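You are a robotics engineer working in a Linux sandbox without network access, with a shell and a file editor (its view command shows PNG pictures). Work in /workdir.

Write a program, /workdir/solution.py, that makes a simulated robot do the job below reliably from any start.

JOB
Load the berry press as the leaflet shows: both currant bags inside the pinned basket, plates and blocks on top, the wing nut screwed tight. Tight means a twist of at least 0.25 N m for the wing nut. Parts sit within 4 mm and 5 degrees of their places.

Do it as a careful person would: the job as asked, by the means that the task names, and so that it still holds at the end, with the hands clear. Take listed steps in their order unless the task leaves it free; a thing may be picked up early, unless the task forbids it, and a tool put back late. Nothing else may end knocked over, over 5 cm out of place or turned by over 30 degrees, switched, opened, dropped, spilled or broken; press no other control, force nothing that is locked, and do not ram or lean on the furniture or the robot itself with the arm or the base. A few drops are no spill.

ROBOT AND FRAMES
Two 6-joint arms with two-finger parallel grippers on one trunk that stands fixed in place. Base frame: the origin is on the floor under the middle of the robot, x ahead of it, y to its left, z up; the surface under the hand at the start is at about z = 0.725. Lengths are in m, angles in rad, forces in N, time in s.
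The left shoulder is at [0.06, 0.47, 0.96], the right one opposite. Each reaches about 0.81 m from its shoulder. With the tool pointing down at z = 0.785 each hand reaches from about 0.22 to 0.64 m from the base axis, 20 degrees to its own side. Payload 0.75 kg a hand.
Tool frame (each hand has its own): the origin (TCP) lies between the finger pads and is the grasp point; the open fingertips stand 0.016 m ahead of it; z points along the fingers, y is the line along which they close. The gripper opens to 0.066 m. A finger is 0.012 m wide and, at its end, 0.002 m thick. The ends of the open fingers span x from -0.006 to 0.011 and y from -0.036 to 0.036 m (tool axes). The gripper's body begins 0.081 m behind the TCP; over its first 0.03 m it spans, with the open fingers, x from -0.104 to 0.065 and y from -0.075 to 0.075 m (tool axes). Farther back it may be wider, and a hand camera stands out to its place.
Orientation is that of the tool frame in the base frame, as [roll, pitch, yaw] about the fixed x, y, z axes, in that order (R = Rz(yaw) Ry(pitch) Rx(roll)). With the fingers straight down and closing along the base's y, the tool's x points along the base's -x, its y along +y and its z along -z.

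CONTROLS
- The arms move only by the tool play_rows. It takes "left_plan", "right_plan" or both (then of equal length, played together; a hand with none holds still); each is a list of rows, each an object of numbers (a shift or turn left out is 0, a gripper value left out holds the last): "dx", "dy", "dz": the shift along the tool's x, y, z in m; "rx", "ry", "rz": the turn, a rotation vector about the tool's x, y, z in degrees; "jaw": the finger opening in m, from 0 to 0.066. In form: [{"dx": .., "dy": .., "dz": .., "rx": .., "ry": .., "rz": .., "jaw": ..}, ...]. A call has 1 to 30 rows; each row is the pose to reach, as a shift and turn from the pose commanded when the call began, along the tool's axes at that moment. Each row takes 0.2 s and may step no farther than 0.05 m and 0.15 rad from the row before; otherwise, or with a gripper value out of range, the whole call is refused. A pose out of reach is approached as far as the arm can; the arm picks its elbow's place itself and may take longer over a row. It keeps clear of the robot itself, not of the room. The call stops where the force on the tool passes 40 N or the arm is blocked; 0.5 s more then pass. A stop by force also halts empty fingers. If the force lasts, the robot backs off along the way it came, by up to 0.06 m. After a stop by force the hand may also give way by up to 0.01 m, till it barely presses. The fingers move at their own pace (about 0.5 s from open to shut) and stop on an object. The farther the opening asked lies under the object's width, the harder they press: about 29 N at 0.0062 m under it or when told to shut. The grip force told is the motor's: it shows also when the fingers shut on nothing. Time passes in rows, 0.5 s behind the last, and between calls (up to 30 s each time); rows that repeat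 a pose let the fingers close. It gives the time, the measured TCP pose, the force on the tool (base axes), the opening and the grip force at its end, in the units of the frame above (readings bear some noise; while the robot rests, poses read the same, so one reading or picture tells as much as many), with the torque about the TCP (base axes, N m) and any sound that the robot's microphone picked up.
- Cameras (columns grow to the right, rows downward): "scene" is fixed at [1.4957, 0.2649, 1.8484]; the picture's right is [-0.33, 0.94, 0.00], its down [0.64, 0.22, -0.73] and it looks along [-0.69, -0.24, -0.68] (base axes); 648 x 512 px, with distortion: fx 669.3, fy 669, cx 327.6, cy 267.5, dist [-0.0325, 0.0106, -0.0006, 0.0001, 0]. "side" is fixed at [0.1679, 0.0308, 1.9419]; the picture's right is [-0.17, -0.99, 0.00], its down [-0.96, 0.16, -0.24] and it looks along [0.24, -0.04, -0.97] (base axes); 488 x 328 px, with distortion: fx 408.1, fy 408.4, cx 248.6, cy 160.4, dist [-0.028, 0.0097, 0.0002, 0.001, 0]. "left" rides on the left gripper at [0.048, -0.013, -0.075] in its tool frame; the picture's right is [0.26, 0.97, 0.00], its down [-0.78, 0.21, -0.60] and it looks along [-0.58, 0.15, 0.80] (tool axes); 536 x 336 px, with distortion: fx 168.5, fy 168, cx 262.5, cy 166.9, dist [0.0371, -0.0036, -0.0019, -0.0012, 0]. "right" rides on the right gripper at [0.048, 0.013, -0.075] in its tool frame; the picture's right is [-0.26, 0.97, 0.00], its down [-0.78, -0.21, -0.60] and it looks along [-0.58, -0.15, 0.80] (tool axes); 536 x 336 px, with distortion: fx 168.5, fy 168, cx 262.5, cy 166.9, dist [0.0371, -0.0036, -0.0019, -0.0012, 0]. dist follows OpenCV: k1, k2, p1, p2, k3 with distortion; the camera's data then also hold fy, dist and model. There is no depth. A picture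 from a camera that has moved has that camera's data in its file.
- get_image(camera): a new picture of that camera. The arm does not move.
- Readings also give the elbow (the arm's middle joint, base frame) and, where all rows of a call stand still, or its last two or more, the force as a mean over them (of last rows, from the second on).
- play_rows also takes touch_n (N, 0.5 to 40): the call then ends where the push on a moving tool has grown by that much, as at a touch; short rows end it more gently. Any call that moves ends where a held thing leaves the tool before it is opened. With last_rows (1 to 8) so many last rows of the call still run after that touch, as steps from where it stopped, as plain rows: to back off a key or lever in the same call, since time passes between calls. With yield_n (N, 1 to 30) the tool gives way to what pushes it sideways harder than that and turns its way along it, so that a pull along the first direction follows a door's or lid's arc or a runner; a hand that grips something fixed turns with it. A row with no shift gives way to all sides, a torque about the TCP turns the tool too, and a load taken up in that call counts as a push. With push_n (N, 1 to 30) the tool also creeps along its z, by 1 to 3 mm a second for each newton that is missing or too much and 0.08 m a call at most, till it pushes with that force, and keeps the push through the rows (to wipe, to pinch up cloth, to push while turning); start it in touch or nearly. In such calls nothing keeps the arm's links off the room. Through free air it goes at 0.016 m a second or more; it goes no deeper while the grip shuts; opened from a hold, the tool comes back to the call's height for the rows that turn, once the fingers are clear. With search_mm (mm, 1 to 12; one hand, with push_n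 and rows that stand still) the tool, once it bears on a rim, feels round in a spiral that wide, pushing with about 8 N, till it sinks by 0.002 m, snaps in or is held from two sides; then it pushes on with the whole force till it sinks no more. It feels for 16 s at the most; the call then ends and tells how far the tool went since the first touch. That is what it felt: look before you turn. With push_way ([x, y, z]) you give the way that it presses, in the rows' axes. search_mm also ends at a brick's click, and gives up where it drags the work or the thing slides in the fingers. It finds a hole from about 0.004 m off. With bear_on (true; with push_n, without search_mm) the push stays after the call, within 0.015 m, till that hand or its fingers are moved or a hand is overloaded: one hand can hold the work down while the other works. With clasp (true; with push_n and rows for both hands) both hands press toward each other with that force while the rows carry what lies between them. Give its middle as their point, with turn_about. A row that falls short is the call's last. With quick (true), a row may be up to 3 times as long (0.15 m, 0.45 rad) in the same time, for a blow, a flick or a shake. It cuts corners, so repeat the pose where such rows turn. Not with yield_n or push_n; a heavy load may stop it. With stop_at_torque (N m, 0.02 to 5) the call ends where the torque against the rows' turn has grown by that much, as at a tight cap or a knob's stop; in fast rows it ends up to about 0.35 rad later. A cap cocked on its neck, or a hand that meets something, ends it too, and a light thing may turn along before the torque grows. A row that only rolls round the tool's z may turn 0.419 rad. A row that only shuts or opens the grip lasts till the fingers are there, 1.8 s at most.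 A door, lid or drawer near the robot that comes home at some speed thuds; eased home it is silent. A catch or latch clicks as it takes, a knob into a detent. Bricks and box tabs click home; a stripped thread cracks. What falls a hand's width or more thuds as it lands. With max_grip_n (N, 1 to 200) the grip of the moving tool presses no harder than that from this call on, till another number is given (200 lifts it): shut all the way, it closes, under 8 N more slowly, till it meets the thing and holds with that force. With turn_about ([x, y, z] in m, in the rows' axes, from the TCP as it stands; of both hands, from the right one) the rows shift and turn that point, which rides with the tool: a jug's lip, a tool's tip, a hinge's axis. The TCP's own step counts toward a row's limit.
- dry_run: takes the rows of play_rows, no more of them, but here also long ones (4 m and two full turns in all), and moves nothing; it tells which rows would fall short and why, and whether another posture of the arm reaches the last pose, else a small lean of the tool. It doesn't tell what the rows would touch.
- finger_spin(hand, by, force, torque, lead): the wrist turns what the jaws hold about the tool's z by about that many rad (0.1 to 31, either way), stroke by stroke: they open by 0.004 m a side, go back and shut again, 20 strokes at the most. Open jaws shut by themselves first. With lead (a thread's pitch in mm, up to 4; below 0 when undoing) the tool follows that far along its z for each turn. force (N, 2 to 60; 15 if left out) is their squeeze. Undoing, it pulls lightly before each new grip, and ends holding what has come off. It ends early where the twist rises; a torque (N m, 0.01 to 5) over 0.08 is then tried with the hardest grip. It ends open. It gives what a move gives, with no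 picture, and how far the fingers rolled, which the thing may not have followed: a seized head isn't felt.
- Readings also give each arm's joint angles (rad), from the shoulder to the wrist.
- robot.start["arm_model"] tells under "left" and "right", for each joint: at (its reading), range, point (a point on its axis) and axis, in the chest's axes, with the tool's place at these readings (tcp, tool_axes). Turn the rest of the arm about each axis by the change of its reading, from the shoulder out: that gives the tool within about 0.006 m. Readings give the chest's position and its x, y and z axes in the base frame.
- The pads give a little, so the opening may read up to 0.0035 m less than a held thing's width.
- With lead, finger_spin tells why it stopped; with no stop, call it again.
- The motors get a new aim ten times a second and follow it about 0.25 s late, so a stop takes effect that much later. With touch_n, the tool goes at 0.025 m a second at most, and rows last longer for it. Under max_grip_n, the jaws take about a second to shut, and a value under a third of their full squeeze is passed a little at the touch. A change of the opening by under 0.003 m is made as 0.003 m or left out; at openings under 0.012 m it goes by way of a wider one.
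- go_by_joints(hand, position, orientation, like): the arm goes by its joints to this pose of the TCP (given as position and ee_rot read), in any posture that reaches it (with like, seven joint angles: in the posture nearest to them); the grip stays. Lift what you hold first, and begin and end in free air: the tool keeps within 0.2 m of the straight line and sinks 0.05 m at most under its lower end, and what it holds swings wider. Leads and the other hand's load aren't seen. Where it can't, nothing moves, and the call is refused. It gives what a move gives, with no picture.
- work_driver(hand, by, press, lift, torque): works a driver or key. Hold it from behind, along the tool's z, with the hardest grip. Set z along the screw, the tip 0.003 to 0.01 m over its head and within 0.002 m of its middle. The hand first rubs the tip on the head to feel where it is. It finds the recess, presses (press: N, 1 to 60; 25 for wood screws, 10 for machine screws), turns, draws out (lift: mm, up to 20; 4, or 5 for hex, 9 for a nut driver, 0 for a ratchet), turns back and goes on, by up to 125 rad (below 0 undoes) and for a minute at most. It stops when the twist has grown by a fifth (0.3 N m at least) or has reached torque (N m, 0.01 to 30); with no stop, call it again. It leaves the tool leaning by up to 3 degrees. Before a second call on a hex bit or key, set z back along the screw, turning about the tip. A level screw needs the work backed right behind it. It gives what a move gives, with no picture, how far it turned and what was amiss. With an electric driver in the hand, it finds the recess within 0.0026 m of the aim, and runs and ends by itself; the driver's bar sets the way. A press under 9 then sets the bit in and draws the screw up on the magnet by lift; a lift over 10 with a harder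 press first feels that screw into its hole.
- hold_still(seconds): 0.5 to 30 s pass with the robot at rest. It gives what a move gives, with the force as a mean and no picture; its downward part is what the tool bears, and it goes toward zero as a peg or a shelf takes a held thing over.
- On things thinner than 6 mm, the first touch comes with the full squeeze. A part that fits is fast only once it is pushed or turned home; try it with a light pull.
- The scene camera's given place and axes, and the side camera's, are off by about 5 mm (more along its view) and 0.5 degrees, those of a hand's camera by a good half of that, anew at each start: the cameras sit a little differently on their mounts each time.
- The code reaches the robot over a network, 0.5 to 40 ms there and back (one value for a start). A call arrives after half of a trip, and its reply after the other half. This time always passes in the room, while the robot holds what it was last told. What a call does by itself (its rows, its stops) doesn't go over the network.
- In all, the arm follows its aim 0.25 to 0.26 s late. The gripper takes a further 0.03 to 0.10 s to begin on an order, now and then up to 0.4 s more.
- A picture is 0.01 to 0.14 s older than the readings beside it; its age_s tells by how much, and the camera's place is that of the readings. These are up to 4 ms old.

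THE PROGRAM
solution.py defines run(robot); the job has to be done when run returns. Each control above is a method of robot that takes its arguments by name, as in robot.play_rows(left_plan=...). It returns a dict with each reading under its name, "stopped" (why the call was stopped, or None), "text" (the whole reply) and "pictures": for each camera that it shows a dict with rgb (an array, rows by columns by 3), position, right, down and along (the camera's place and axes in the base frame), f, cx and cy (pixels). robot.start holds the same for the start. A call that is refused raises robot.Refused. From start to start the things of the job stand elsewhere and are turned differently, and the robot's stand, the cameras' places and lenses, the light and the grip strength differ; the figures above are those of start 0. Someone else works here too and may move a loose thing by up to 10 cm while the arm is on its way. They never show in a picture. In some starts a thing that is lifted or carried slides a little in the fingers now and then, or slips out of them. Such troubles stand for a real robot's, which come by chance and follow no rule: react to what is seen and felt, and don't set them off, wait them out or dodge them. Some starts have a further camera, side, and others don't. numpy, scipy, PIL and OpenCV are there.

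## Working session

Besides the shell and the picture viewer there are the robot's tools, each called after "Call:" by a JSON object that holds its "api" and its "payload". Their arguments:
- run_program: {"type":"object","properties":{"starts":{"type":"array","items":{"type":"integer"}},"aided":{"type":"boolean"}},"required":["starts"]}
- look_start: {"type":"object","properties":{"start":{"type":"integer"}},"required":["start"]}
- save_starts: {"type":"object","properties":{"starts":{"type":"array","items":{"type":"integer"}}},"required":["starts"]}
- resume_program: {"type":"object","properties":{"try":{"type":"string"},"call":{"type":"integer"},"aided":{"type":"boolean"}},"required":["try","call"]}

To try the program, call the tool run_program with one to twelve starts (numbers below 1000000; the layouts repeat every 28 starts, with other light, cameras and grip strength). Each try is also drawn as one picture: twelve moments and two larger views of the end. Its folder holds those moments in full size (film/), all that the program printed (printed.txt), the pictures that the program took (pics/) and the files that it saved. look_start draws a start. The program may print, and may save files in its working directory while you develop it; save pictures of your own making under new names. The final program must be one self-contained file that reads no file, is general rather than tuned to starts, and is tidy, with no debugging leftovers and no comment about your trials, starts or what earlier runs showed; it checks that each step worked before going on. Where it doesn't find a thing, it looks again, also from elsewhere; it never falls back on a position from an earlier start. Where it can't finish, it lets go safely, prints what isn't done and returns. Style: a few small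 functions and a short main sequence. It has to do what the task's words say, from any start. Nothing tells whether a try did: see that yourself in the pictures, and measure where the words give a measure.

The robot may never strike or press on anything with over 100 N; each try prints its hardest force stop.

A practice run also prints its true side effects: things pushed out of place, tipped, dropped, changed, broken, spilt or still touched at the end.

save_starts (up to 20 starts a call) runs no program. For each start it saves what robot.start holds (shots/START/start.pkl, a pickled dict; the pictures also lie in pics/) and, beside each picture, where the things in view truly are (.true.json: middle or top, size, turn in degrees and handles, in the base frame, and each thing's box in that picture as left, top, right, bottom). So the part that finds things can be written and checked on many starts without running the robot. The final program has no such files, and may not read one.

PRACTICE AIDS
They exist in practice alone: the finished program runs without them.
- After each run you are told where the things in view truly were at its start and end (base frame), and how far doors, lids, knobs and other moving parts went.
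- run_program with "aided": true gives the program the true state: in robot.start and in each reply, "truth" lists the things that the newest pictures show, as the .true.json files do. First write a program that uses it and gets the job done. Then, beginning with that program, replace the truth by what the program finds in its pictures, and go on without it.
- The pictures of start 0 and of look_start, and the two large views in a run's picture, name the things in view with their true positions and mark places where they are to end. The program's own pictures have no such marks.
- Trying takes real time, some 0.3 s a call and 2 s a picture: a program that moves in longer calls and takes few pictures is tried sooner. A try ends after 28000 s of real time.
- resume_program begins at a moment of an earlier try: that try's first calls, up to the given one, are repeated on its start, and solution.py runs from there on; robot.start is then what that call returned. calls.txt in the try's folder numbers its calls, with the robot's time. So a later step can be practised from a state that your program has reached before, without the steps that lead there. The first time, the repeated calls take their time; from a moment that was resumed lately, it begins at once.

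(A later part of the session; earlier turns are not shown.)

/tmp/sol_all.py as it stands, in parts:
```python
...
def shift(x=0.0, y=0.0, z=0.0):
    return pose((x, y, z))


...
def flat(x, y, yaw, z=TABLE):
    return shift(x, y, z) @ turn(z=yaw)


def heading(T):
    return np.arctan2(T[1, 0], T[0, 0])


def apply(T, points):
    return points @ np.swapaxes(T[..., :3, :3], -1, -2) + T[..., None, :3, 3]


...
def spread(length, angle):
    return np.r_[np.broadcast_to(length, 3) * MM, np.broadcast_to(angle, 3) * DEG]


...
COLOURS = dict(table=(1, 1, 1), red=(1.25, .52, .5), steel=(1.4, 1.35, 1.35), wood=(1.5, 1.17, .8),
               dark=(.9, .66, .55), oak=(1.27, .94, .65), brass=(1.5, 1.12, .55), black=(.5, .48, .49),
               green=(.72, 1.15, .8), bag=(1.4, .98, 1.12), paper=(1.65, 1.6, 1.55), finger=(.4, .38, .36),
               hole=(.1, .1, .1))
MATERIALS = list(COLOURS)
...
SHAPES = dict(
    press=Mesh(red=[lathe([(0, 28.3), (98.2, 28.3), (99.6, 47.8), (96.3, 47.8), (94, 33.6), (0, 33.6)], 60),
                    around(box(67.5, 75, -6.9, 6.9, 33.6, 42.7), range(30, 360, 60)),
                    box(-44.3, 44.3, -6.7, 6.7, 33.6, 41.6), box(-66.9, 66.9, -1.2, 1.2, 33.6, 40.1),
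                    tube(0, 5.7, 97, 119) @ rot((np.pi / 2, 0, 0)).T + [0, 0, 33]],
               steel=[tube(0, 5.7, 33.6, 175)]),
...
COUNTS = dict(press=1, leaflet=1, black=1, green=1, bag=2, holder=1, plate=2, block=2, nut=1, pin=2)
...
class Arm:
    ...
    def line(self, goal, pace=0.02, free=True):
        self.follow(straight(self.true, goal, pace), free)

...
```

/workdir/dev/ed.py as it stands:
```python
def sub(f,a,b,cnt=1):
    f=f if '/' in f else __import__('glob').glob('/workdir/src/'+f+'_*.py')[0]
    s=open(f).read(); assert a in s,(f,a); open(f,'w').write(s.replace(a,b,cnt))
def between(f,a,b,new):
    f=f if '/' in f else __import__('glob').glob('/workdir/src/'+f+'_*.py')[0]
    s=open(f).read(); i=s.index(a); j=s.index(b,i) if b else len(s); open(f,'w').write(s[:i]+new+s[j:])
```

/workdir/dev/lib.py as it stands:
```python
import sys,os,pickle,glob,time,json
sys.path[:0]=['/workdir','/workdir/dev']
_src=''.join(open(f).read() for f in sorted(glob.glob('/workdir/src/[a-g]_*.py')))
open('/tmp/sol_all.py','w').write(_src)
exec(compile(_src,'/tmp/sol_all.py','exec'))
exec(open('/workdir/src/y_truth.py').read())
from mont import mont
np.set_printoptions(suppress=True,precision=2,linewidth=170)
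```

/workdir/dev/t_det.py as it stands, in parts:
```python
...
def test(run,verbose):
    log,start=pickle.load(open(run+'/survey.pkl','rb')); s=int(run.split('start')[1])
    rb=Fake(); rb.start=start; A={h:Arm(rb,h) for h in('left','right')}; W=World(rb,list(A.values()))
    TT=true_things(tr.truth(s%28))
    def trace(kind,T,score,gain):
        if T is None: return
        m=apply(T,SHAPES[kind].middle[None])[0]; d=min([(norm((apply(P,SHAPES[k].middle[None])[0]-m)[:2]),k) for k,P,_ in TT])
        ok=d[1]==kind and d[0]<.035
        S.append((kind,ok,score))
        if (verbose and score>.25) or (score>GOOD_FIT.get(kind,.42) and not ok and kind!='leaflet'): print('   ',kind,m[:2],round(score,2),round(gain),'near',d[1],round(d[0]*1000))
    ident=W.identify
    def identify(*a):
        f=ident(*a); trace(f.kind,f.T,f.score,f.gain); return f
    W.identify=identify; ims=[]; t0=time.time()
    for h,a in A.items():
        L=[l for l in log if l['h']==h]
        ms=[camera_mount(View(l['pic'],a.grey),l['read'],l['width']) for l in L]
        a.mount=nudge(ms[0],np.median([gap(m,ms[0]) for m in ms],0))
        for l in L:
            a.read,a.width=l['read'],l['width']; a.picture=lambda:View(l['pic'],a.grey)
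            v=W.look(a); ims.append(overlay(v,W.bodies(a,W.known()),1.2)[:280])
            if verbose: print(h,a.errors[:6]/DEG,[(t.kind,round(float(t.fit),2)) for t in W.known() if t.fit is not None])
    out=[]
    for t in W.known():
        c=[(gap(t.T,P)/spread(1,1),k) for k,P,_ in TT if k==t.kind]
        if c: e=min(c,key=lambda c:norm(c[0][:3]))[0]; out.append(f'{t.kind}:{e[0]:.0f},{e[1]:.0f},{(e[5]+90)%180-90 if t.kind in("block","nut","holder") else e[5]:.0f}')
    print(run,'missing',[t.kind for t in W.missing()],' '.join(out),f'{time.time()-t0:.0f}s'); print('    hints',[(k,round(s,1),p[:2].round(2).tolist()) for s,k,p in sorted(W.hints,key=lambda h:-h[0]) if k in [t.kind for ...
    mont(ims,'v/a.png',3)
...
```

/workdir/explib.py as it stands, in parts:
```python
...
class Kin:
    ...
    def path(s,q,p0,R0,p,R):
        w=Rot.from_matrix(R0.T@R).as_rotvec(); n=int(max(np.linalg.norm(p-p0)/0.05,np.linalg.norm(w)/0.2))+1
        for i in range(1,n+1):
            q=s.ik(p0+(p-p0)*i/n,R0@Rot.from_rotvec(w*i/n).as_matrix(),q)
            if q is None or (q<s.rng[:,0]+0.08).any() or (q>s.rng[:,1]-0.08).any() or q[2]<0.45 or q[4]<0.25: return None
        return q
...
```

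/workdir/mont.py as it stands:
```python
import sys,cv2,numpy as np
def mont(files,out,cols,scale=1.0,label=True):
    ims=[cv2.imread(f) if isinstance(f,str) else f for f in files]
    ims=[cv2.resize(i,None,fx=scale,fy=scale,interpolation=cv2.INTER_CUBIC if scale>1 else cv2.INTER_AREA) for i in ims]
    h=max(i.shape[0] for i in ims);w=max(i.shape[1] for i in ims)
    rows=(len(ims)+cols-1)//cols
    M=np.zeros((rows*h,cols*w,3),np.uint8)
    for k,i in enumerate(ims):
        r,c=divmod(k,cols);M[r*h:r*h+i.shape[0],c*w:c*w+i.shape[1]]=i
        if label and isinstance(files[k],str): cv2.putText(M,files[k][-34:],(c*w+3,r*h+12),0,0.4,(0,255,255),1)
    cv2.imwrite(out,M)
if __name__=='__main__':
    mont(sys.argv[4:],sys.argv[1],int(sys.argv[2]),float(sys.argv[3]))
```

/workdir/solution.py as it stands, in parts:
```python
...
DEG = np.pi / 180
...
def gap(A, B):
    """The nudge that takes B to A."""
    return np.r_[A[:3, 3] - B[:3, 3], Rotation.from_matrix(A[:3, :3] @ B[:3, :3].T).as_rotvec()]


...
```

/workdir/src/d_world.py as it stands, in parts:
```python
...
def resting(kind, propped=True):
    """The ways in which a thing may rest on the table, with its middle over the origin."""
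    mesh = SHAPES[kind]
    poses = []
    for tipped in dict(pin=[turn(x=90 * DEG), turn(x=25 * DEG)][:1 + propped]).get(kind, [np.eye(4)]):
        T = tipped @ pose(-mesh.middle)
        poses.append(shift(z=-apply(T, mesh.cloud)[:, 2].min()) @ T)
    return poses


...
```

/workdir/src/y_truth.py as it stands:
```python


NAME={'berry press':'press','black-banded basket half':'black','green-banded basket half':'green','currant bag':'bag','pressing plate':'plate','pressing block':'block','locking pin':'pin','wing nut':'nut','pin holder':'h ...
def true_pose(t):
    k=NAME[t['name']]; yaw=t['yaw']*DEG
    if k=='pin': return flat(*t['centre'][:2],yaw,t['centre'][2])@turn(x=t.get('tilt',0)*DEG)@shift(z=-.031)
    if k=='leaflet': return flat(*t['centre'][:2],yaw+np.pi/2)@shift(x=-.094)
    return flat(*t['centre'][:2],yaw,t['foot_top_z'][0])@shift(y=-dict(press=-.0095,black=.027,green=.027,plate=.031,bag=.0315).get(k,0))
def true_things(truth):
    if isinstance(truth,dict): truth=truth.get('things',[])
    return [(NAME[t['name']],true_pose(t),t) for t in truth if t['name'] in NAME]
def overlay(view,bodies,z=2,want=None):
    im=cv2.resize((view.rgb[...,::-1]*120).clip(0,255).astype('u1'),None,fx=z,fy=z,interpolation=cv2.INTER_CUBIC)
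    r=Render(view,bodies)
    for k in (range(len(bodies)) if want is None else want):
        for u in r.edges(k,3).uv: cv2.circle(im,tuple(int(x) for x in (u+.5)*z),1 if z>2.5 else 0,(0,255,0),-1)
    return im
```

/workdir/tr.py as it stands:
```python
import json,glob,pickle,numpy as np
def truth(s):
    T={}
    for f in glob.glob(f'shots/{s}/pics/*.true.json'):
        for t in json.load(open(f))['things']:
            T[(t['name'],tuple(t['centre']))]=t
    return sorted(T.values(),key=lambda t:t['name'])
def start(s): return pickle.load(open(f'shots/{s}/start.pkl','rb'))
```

View /workdir/v/a.png

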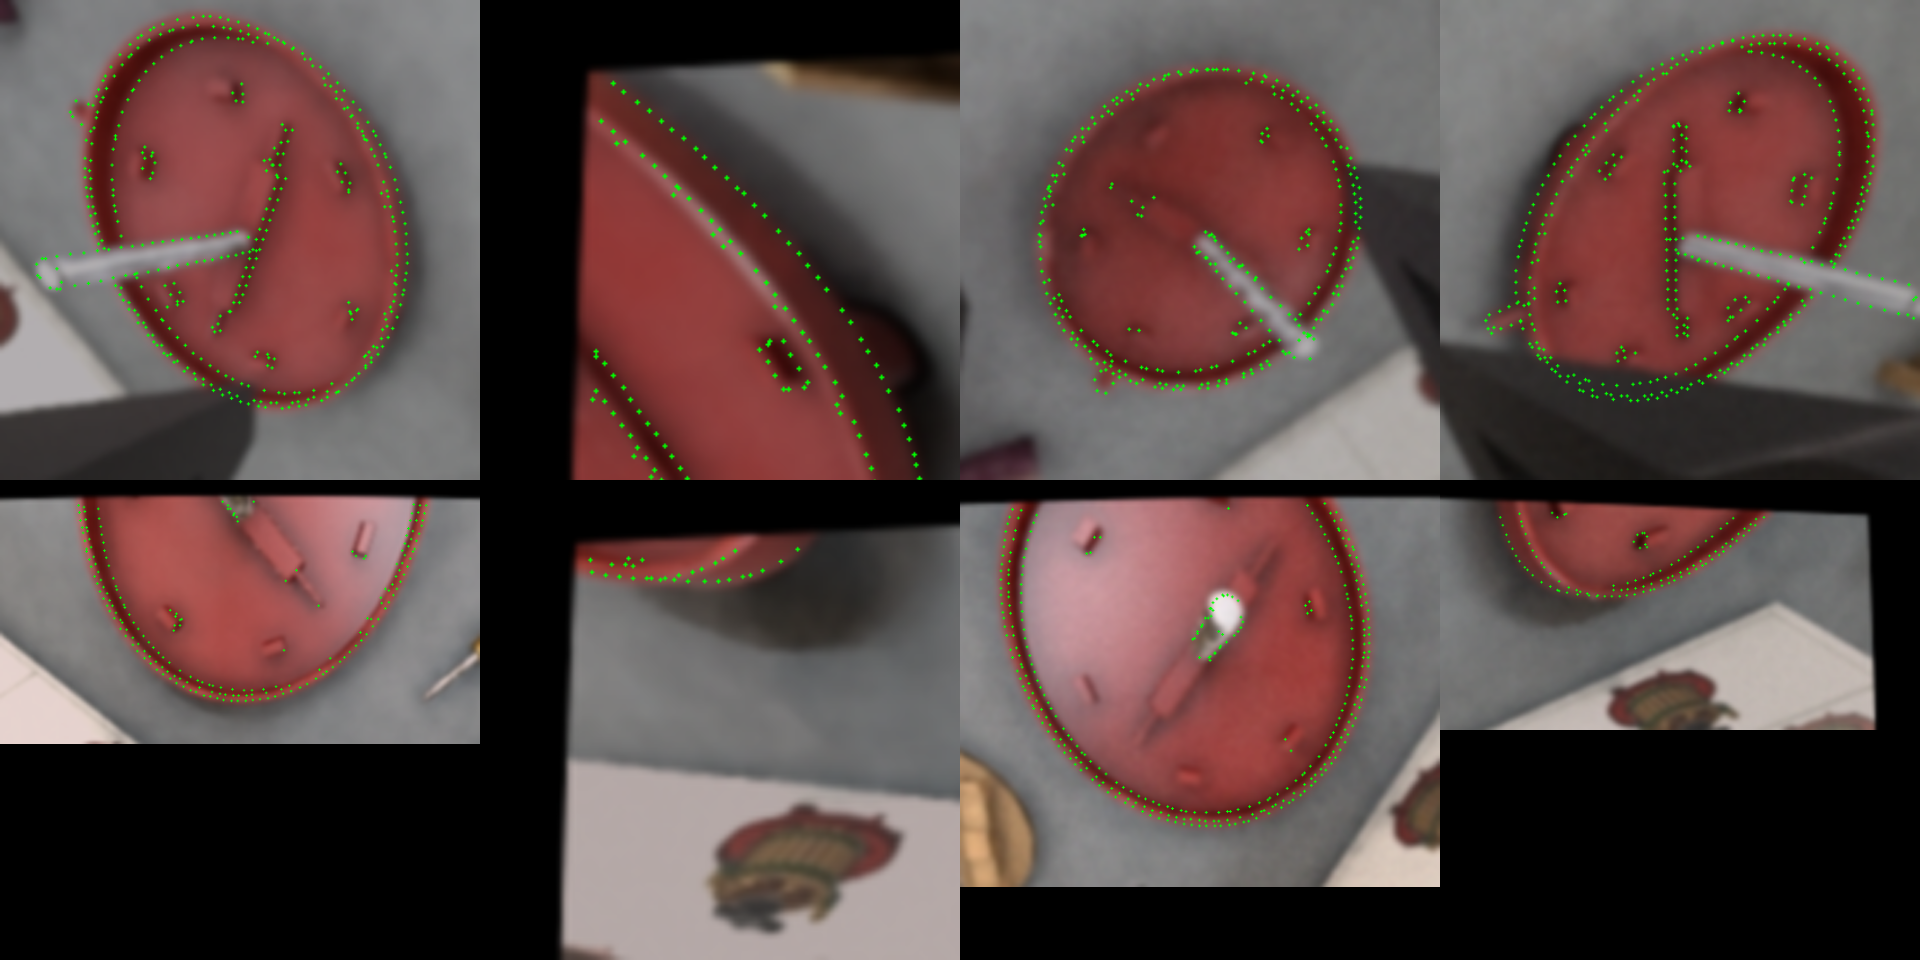

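```bash
cd /workdir; export OMP_NUM_THREADS=1; python - <<'EOF'
import sys; sys.path[:0]=['/workdir/dev']
from ed import *
sub('dev/t_det.py',"            if verbose: print(h,","""            if verbose==2:
                p=W.things[0]; print('PRESS',p.T is not None and gap(p.T,[P for k,P,_ in TT if k=='press'][0])/spread(1,1),np.sqrt(np.diag(W.P))[p.slot][:2]*1000,p.fit and round(p.fit,2),p.clear,a.errors[:6]/DEG,np.sqrt(np.diag(W.P))[a.slot][[0,3,4]]/DEG)
            if verbose: print(h,""")
EOF
python dev/t_det.py 2 runs/014_start15 | grep PRESS
```

```text
PRESS [ -1.3   11.84 -27.28  -0.01  -0.     2.1 ] [8.08 6.58] 0.49 True [-0.18 -1.01 -1.37  0.44  1.88  0.25] [0.54 1.11 1.39]
PRESS [ -4.24   6.42 -27.25   0.02   0.    -0.31] [6.06 5.01] 0.51 False [ 0.17 -0.98 -1.03 -0.4   1.58  2.92] [0.4  0.6  1.16]
PRESS [  4.18   2.66 -27.22  -0.01   0.     1.16] [4.83 4.51] 0.14 False [ 0.34 -1.07 -1.04 -0.78  0.48  1.87] [0.35 0.4  0.92]
PRESS [  7.19   4.78 -27.12   0.01  -0.    -0.56] [4.39 3.79] 0.42 False [-0.05 -1.2  -1.5   0.14  0.91  1.09] [0.33 0.32 0.72]
PRESS [  6.43   3.75 -27.11   0.01   0.    -0.76] [4.34 3.74] None False [-0.02 -1.28 -1.57  0.1   0.88  1.31] [0.33 0.32 0.72]
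PRESS [  6.29   0.59 -27.06   0.02  -0.02  -1.19] [4.09 3.54] 0.6 False [-0.01 -1.12 -1.38  0.13  0.64  1.48] [0.33 0.3  0.67]
PRESS [  8.68   4.85 -27.28  -0.02  -0.01  -0.43] [3.18 2.65] 0.32 True [-2.25 -0.62 -1.15  6.66  1.54 -2.42] [0.4  0.62 0.93]
PRESS [  9.08   6.59 -27.27  -0.04  -0.02 179.38] [3.26 2.84] 0.36 True [-2.53 -0.7  -1.19  7.2   1.64 -2.58] [0.33 0.45 0.89]
PRESS [  9.9    6.19 -27.27  -0.04  -0.02 179.52] [3.17 2.73] None False [-2.53 -0.46 -0.75  7.09  1.45 -2.7 ] [0.28 0.34 0.79]
PRESS [  8.44  12.61 -27.28   0.02  -0.01  -1.42] [2.3  2.34] 0.38 True [-2.34 -1.1  -1.36  6.69  1.47 -2.41] [0.27 0.31 0.67]
PRESS [  9.11  13.43 -27.27   0.03  -0.04  -0.74] [2.22 2.28] 0.57 False [-2.35 -1.21 -1.52  6.59  1.58 -2.6 ] [0.26 0.3  0.66]
PRESS [  9.31  16.13 -27.24   0.06  -0.06  -0.1 ] [2.01 1.93] 0.31 False [-2.3  -0.55 -0.98  6.61  1.46 -2.58] [0.24 0.28 0.61]
```

```bash
cd /workdir; export OMP_NUM_THREADS=1; python - <<'EOF'
import sys; sys.path[:0]=['/workdir/dev']
from ed import *
sub('d',"poses.append(shift(z=-apply(T, mesh.cloud)[:, 2].min()) @ T)","poses.append(shift(z=-min(apply(T, mesh.cloud)[:, 2].min(), T[2, 3])) @ T)")
EOF
(python dev/t_det.py 0 runs/014_start{0,7,15} > /tmp/o1 2>&1 &  python dev/t_det.py 0 runs/014_start{17,21,26} > /tmp/o2 2>&1; wait); cut -c1-300 /tmp/o1 /tmp/o2
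```

```text
    block [0.5  0.28] 0.54 131 near holder 17
runs/014_start0 missing ['block'] press:-0,-2,-0 black:-1,-1,-0 green:2,-1,-0 bag:-1,-0,-0 bag:-1,-1,1 holder:1,-0,-0 plate:-1,-1,0 plate:-1,-2,0 block:3,-2,-0 nut:1,-1,0 pin:5,2,-4 pin:1,-1,-0 34s
    hints [('block', np.float64(0.6), [0.2, -0.24]), ('block', np.float64(0.6), [0.2, -0.28])] true [('block', [0.44, -0.26]), ('block', [0.4, -0.34])]
    black [0.3  0.19] 0.44 2631 near green 5
runs/014_start7 missing ['black'] press:-1,-1,-59 leaflet:-30,-1,1 green:-2,-2,0 bag:-0,-3,1 bag:-2,-1,0 holder:-1,-1,-0 plate:-2,-3,-1 plate:0,-2,0 block:-2,-2,-1 block:-2,-4,0 nut:-1,-1,-0 pin:-1,-1,0 pin:-1,-0,-1 23s
    hints [] true [('black', [0.28, 0.01])]
    block [0.65 0.12] 0.53 88 near black 56
runs/014_start15 missing [] press:-0,0,0 black:1,-2,0 green:2,0,-0 bag:-2,-0,-1 bag:-1,0,-2 holder:1,2,-0 plate:-1,-0,-0 plate:-1,-1,-0 block:1,-0,-1 block:-1,-1,0 nut:0,1,0 pin:2,1,-1 pin:1,1,-3 36s
    hints [] true []
runs/014_start17 missing [] press:-2,-1,0 leaflet:-1,-5,-1 black:-5,1,0 green:-5,1,1 bag:-1,-2,1 bag:-2,-1,1 holder:-4,0,0 plate:0,-1,-1 plate:-1,1,0 block:-1,-2,1 block:-1,-1,0 nut:-4,-1,0 pin:-4,1,0 pin:-3,1,1 25s
    hints [] true []
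    black [0.45 0.19] 0.41 696 near green 15
runs/014_start21 missing ['pin'] press:-3,-0,-60 leaflet:4,-10,1 black:-1,-1,-0 green:-3,-2,-0 bag:-2,-1,0 bag:-2,-0,-0 holder:-2,-0,1 plate:-3,-1,-0 plate:-2,-2,-1 block:-2,-0,0 block:-2,-2,-1 nut:-3,0,0 pin:-3,-2,-2 25s
    hints [('pin', np.float64(0.7), [0.56, 0.17]), ('pin', np.float64(0.6), [0.48, 0.23]), ('pin', np.float64(0.6), [0.29, -0.44])] true [('pin', [0.39, 0.12]), ('pin', [0.32, 0.3])]
    pin [0.32 0.34] 0.55 18 near pin 39
runs/014_start26 missing [] press:-5,-2,1 black:-4,1,-0 green:-7,-1,-0 bag:-4,-5,0 bag:-4,-2,-0 holder:-6,0,-0 plate:-3,-3,0 plate:-2,-2,-1 block:-5,-4,1 block:-2,-3,0 nut:-6,-0,-1 pin:-5,-3,-0 pin:-6,-1,1 27s
    hints [] true []
```

```bash
cd /workdir; export OMP_NUM_THREADS=1; cat > dev/t_x.py <<'EOF'
from lib import *
import tr
ims=[]
for s in range(28):
    TT=true_things(tr.truth(s)); P=[P for k,P,_ in TT if k=='press'][0]
    pts=np.concatenate([apply(T,SHAPES[k].cloud) for k,T,_ in TT if k not in('leaflet','press')])
    h=[T for k,T,_ in TT if k=='holder'][0]
    d=[norm(P[:2,3]-[.06,.47*a]) for a in(1,-1)]
    print(s,P[:2,3],round(heading(P)/DEG),'dL,dR',np.round(d,2),'minx %.2f edge %.2f'%(pts[:,0].min(),h[0,3]-.17),end=' | ' if s%2==0 else '\n')
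    im=np.full((250,480,3),255,'u1'); px=lambda p:(int(240-p[1]*380),int(250-(p[0]-.15)*380))
    for k,T,_ in TT:
        c=np.array(COLOURS[MATERIALS[SHAPES[k].material[0]]] if k not in('black','green') else COLOURS[k])[::-1]*130
        for p in apply(T,SHAPES[k].cloud[::2]): cv2.circle(im,px(p),0,c.tolist(),-1)
    for a in(1,-1): cv2.circle(im,px((.06,.47*a)),int(.58*380),(255,150,0),1)
    cv2.line(im,px((h[0,3]-.17,-.6)),px((h[0,3]-.17,.6)),(0,0,0),1); cv2.putText(im,str(s),(5,20),0,.7,(0,0,0),2); cv2.rectangle(im,(0,0),(479,249),(0,0,0),1)
    ims.append(im)
mont(ims,'v/a.png',4)
EOF
python dev/t_x.py
```

```text
0 [ 0.56 -0.1 ] -90 dL,dR [0.76 0.62] minx 0.36 edge 0.32 | 1 [ 0.44 -0.08] -102 dL,dR [0.67 0.54] minx 0.20 edge 0.17
2 [ 0.56 -0.11] -98 dL,dR [0.77 0.62] minx 0.28 edge 0.27 | 3 [ 0.46 -0.05] -90 dL,dR [0.66 0.58] minx 0.25 edge 0.22
4 [ 0.55 -0.11] -100 dL,dR [0.76 0.61] minx 0.29 edge 0.27 | 5 [ 0.46 -0.1 ] -90 dL,dR [0.7  0.54] minx 0.24 edge 0.22
6 [ 0.46 -0.11] 93 dL,dR [0.7  0.54] minx 0.30 edge 0.27 | 7 [ 0.46 -0.02] -6 dL,dR [0.63 0.6 ] minx 0.20 edge 0.17
8 [ 0.53 -0.04] -92 dL,dR [0.69 0.63] minx 0.30 edge 0.27 | 9 [ 0.54 -0.05] -93 dL,dR [0.71 0.64] minx 0.29 edge 0.27
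10 [0.54 0.02] -171 dL,dR [0.66 0.68] minx 0.30 edge 0.27 | Traceback (most recent call last):
  File "/workdir/dev/t_x.py", line 7, in <module>
    h=[T for k,T,_ in TT if k=='holder'][0]
      ~~~~~~~~~~~~~~~~~~~~~~~~~~~~~~~~~~^^^
IndexError: list index out of range
```

View /workdir/v/a.png

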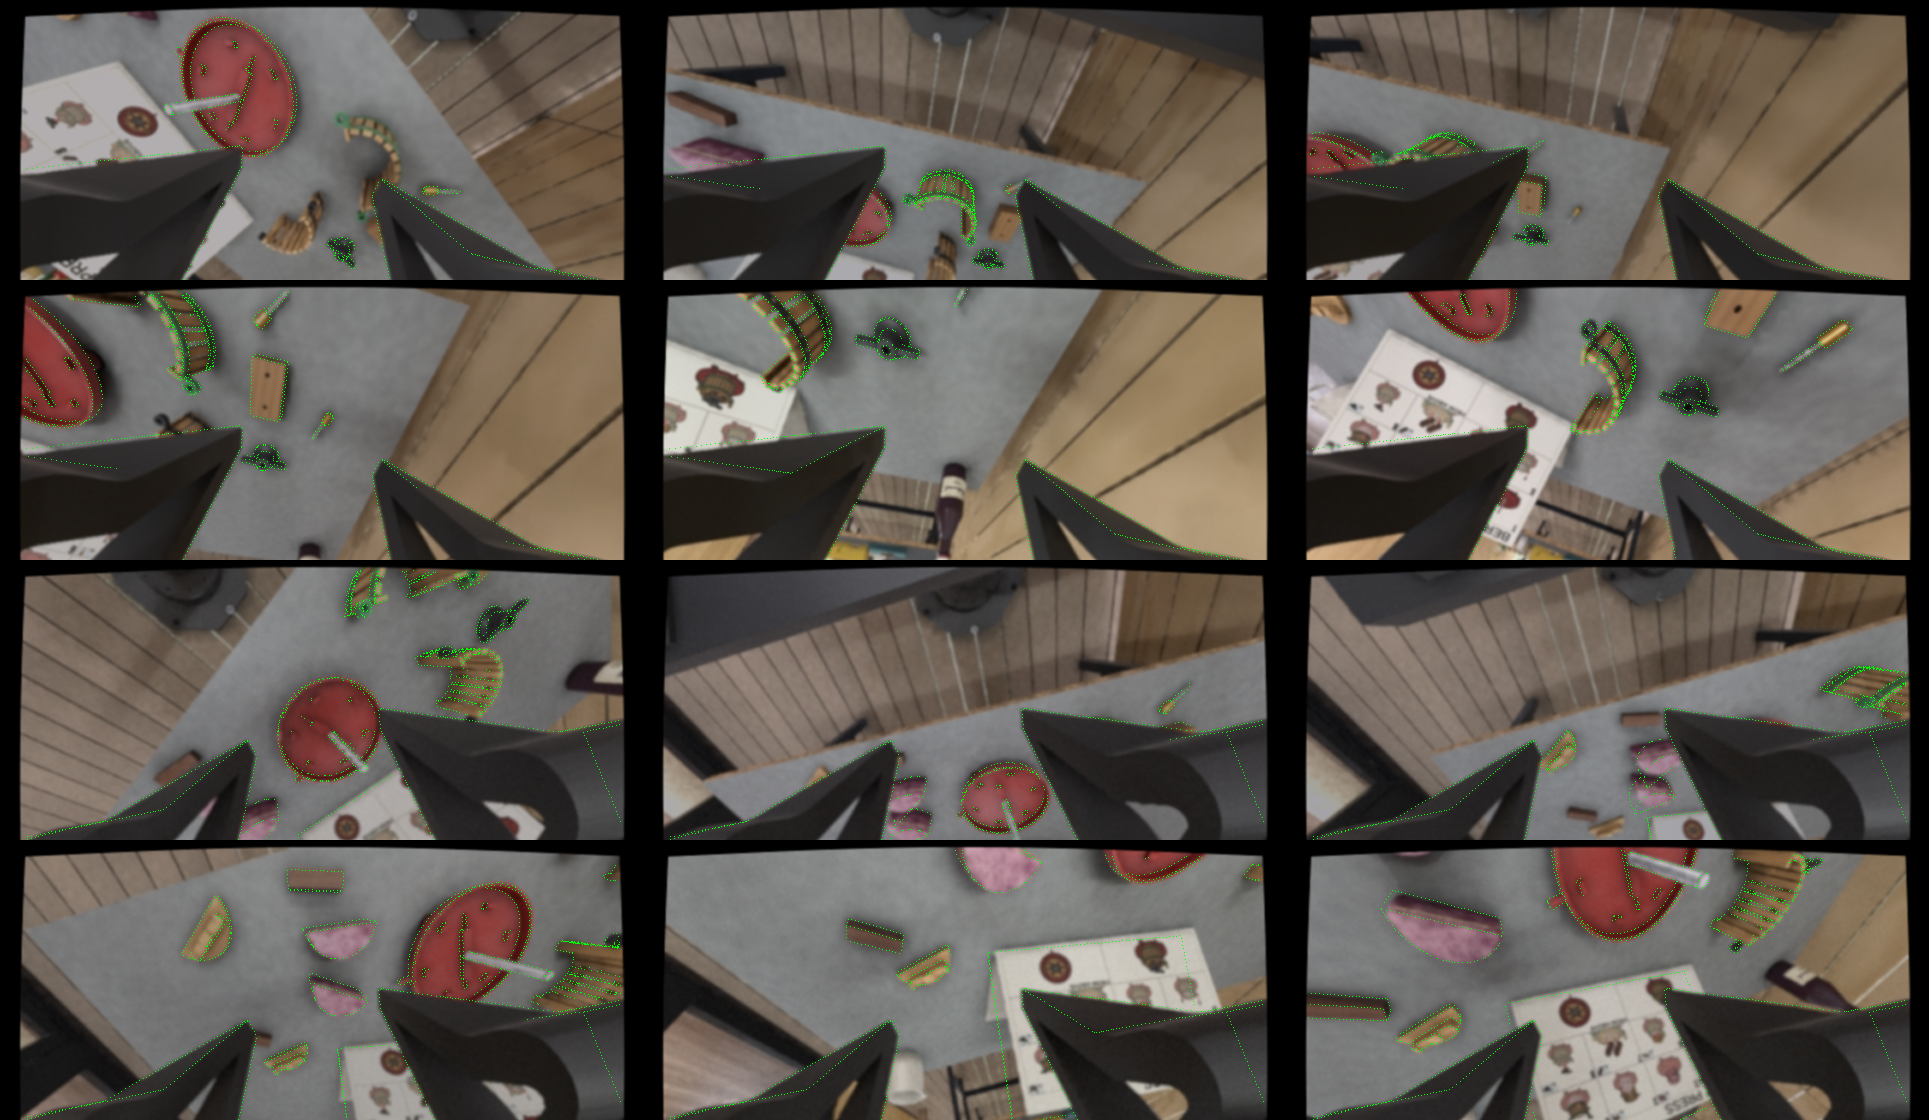

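```bash
cd /workdir; export OMP_NUM_THREADS=1; cat tr.py; python - <<'EOF'
import sys; sys.path[:0]=['/workdir/dev']
from lib import *
import tr
from collections import Counter
for s in range(28):
    c=Counter(k for k,_,_ in true_things(tr.truth(s))); m=Counter(COUNTS)-c
    if m: print(s,dict(m))
EOF
```

```text
import json,glob,pickle,numpy as np
def truth(s):
    T={}
    for f in glob.glob(f'shots/{s}/pics/*.true.json'):
        for t in json.load(open(f))['things']:
            T[(t['name'],tuple(t['centre']))]=t
    return sorted(T.values(),key=lambda t:t['name'])
def start(s): return pickle.load(open(f'shots/{s}/start.pkl','rb'))
0 {'leaflet': 1}
2 {'leaflet': 1}
3 {'leaflet': 1}
4 {'leaflet': 1}
6 {'leaflet': 1}
8 {'leaflet': 1}
9 {'leaflet': 1}
10 {'leaflet': 1}
11 {'leaflet': 1, 'holder': 1}
12 {'leaflet': 1}
14 {'leaflet': 1}
15 {'leaflet': 1}
16 {'leaflet': 1, 'holder': 1}
18 {'leaflet': 1}
19 {'leaflet': 1}
20 {'leaflet': 1, 'holder': 1}
22 {'leaflet': 1}
23 {'leaflet': 1}
24 {'leaflet': 1}
25 {'leaflet': 1}
26 {'leaflet': 1}
```

```bash
cd /workdir; export OMP_NUM_THREADS=1; cat >> dev/lib.py <<'EOF'
def layout(s):
    import tr
    TT=[(k,T) for k,T,_ in true_things(tr.truth(s%28))]; P=dict(TT)['press']
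    if 'leaflet' not in dict(TT): TT.append(('leaflet',flat(P[0,3]+.17,P[1,3]-.02,0)))
    return TT
def draw_top(TT,label='',extra=(),sc=380):
    im=np.full((int(.66*sc),int(1.26*sc),3),255,'u1'); px=lambda p:(int(.63*sc-p[1]*sc),int(.66*sc-(p[0]-.15)*sc))
    for k,T in TT:
        c=np.array(COLOURS[MATERIALS[SHAPES[k].material[0]]] if k not in('black','green') else COLOURS[k])[::-1]*130
        for p in apply(T,SHAPES[k].cloud[::2]): cv2.circle(im,px(p),0,c.tolist(),-1)
    for a in(1,-1): cv2.circle(im,px((.06,.47*a)),int(.58*sc),(255,150,0),1)
    for p in extra: cv2.circle(im,px(p),int(.1*sc),(0,0,255),1)
    cv2.putText(im,label,(5,20),0,.6,(0,0,0),2); cv2.rectangle(im,(0,0),(im.shape[1]-1,im.shape[0]-1),(0,0,0),1)
    return im
EOF
cat > dev/t_x.py <<'EOF'
from lib import *
ims=[]
for s in range(28):
    TT=layout(s); P=dict(TT)['press']
    pts=np.concatenate([apply(T,SHAPES[k].cloud) for k,T in TT if k not in('leaflet','press')])
    d=[norm(P[:2,3]-[.06,.47*a]) for a in(1,-1)]
    ims.append(draw_top(TT,f'{s} yaw{round(heading(P)/DEG)} L{d[0]:.2f} R{d[1]:.2f} minx{pts[:,0].min():.2f}',[(max(.4,pts[:,0].min()+.07),0)]))
mont(ims,'v/a.png',4)
EOF
python dev/t_x.py
```

```text
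(no output)
```

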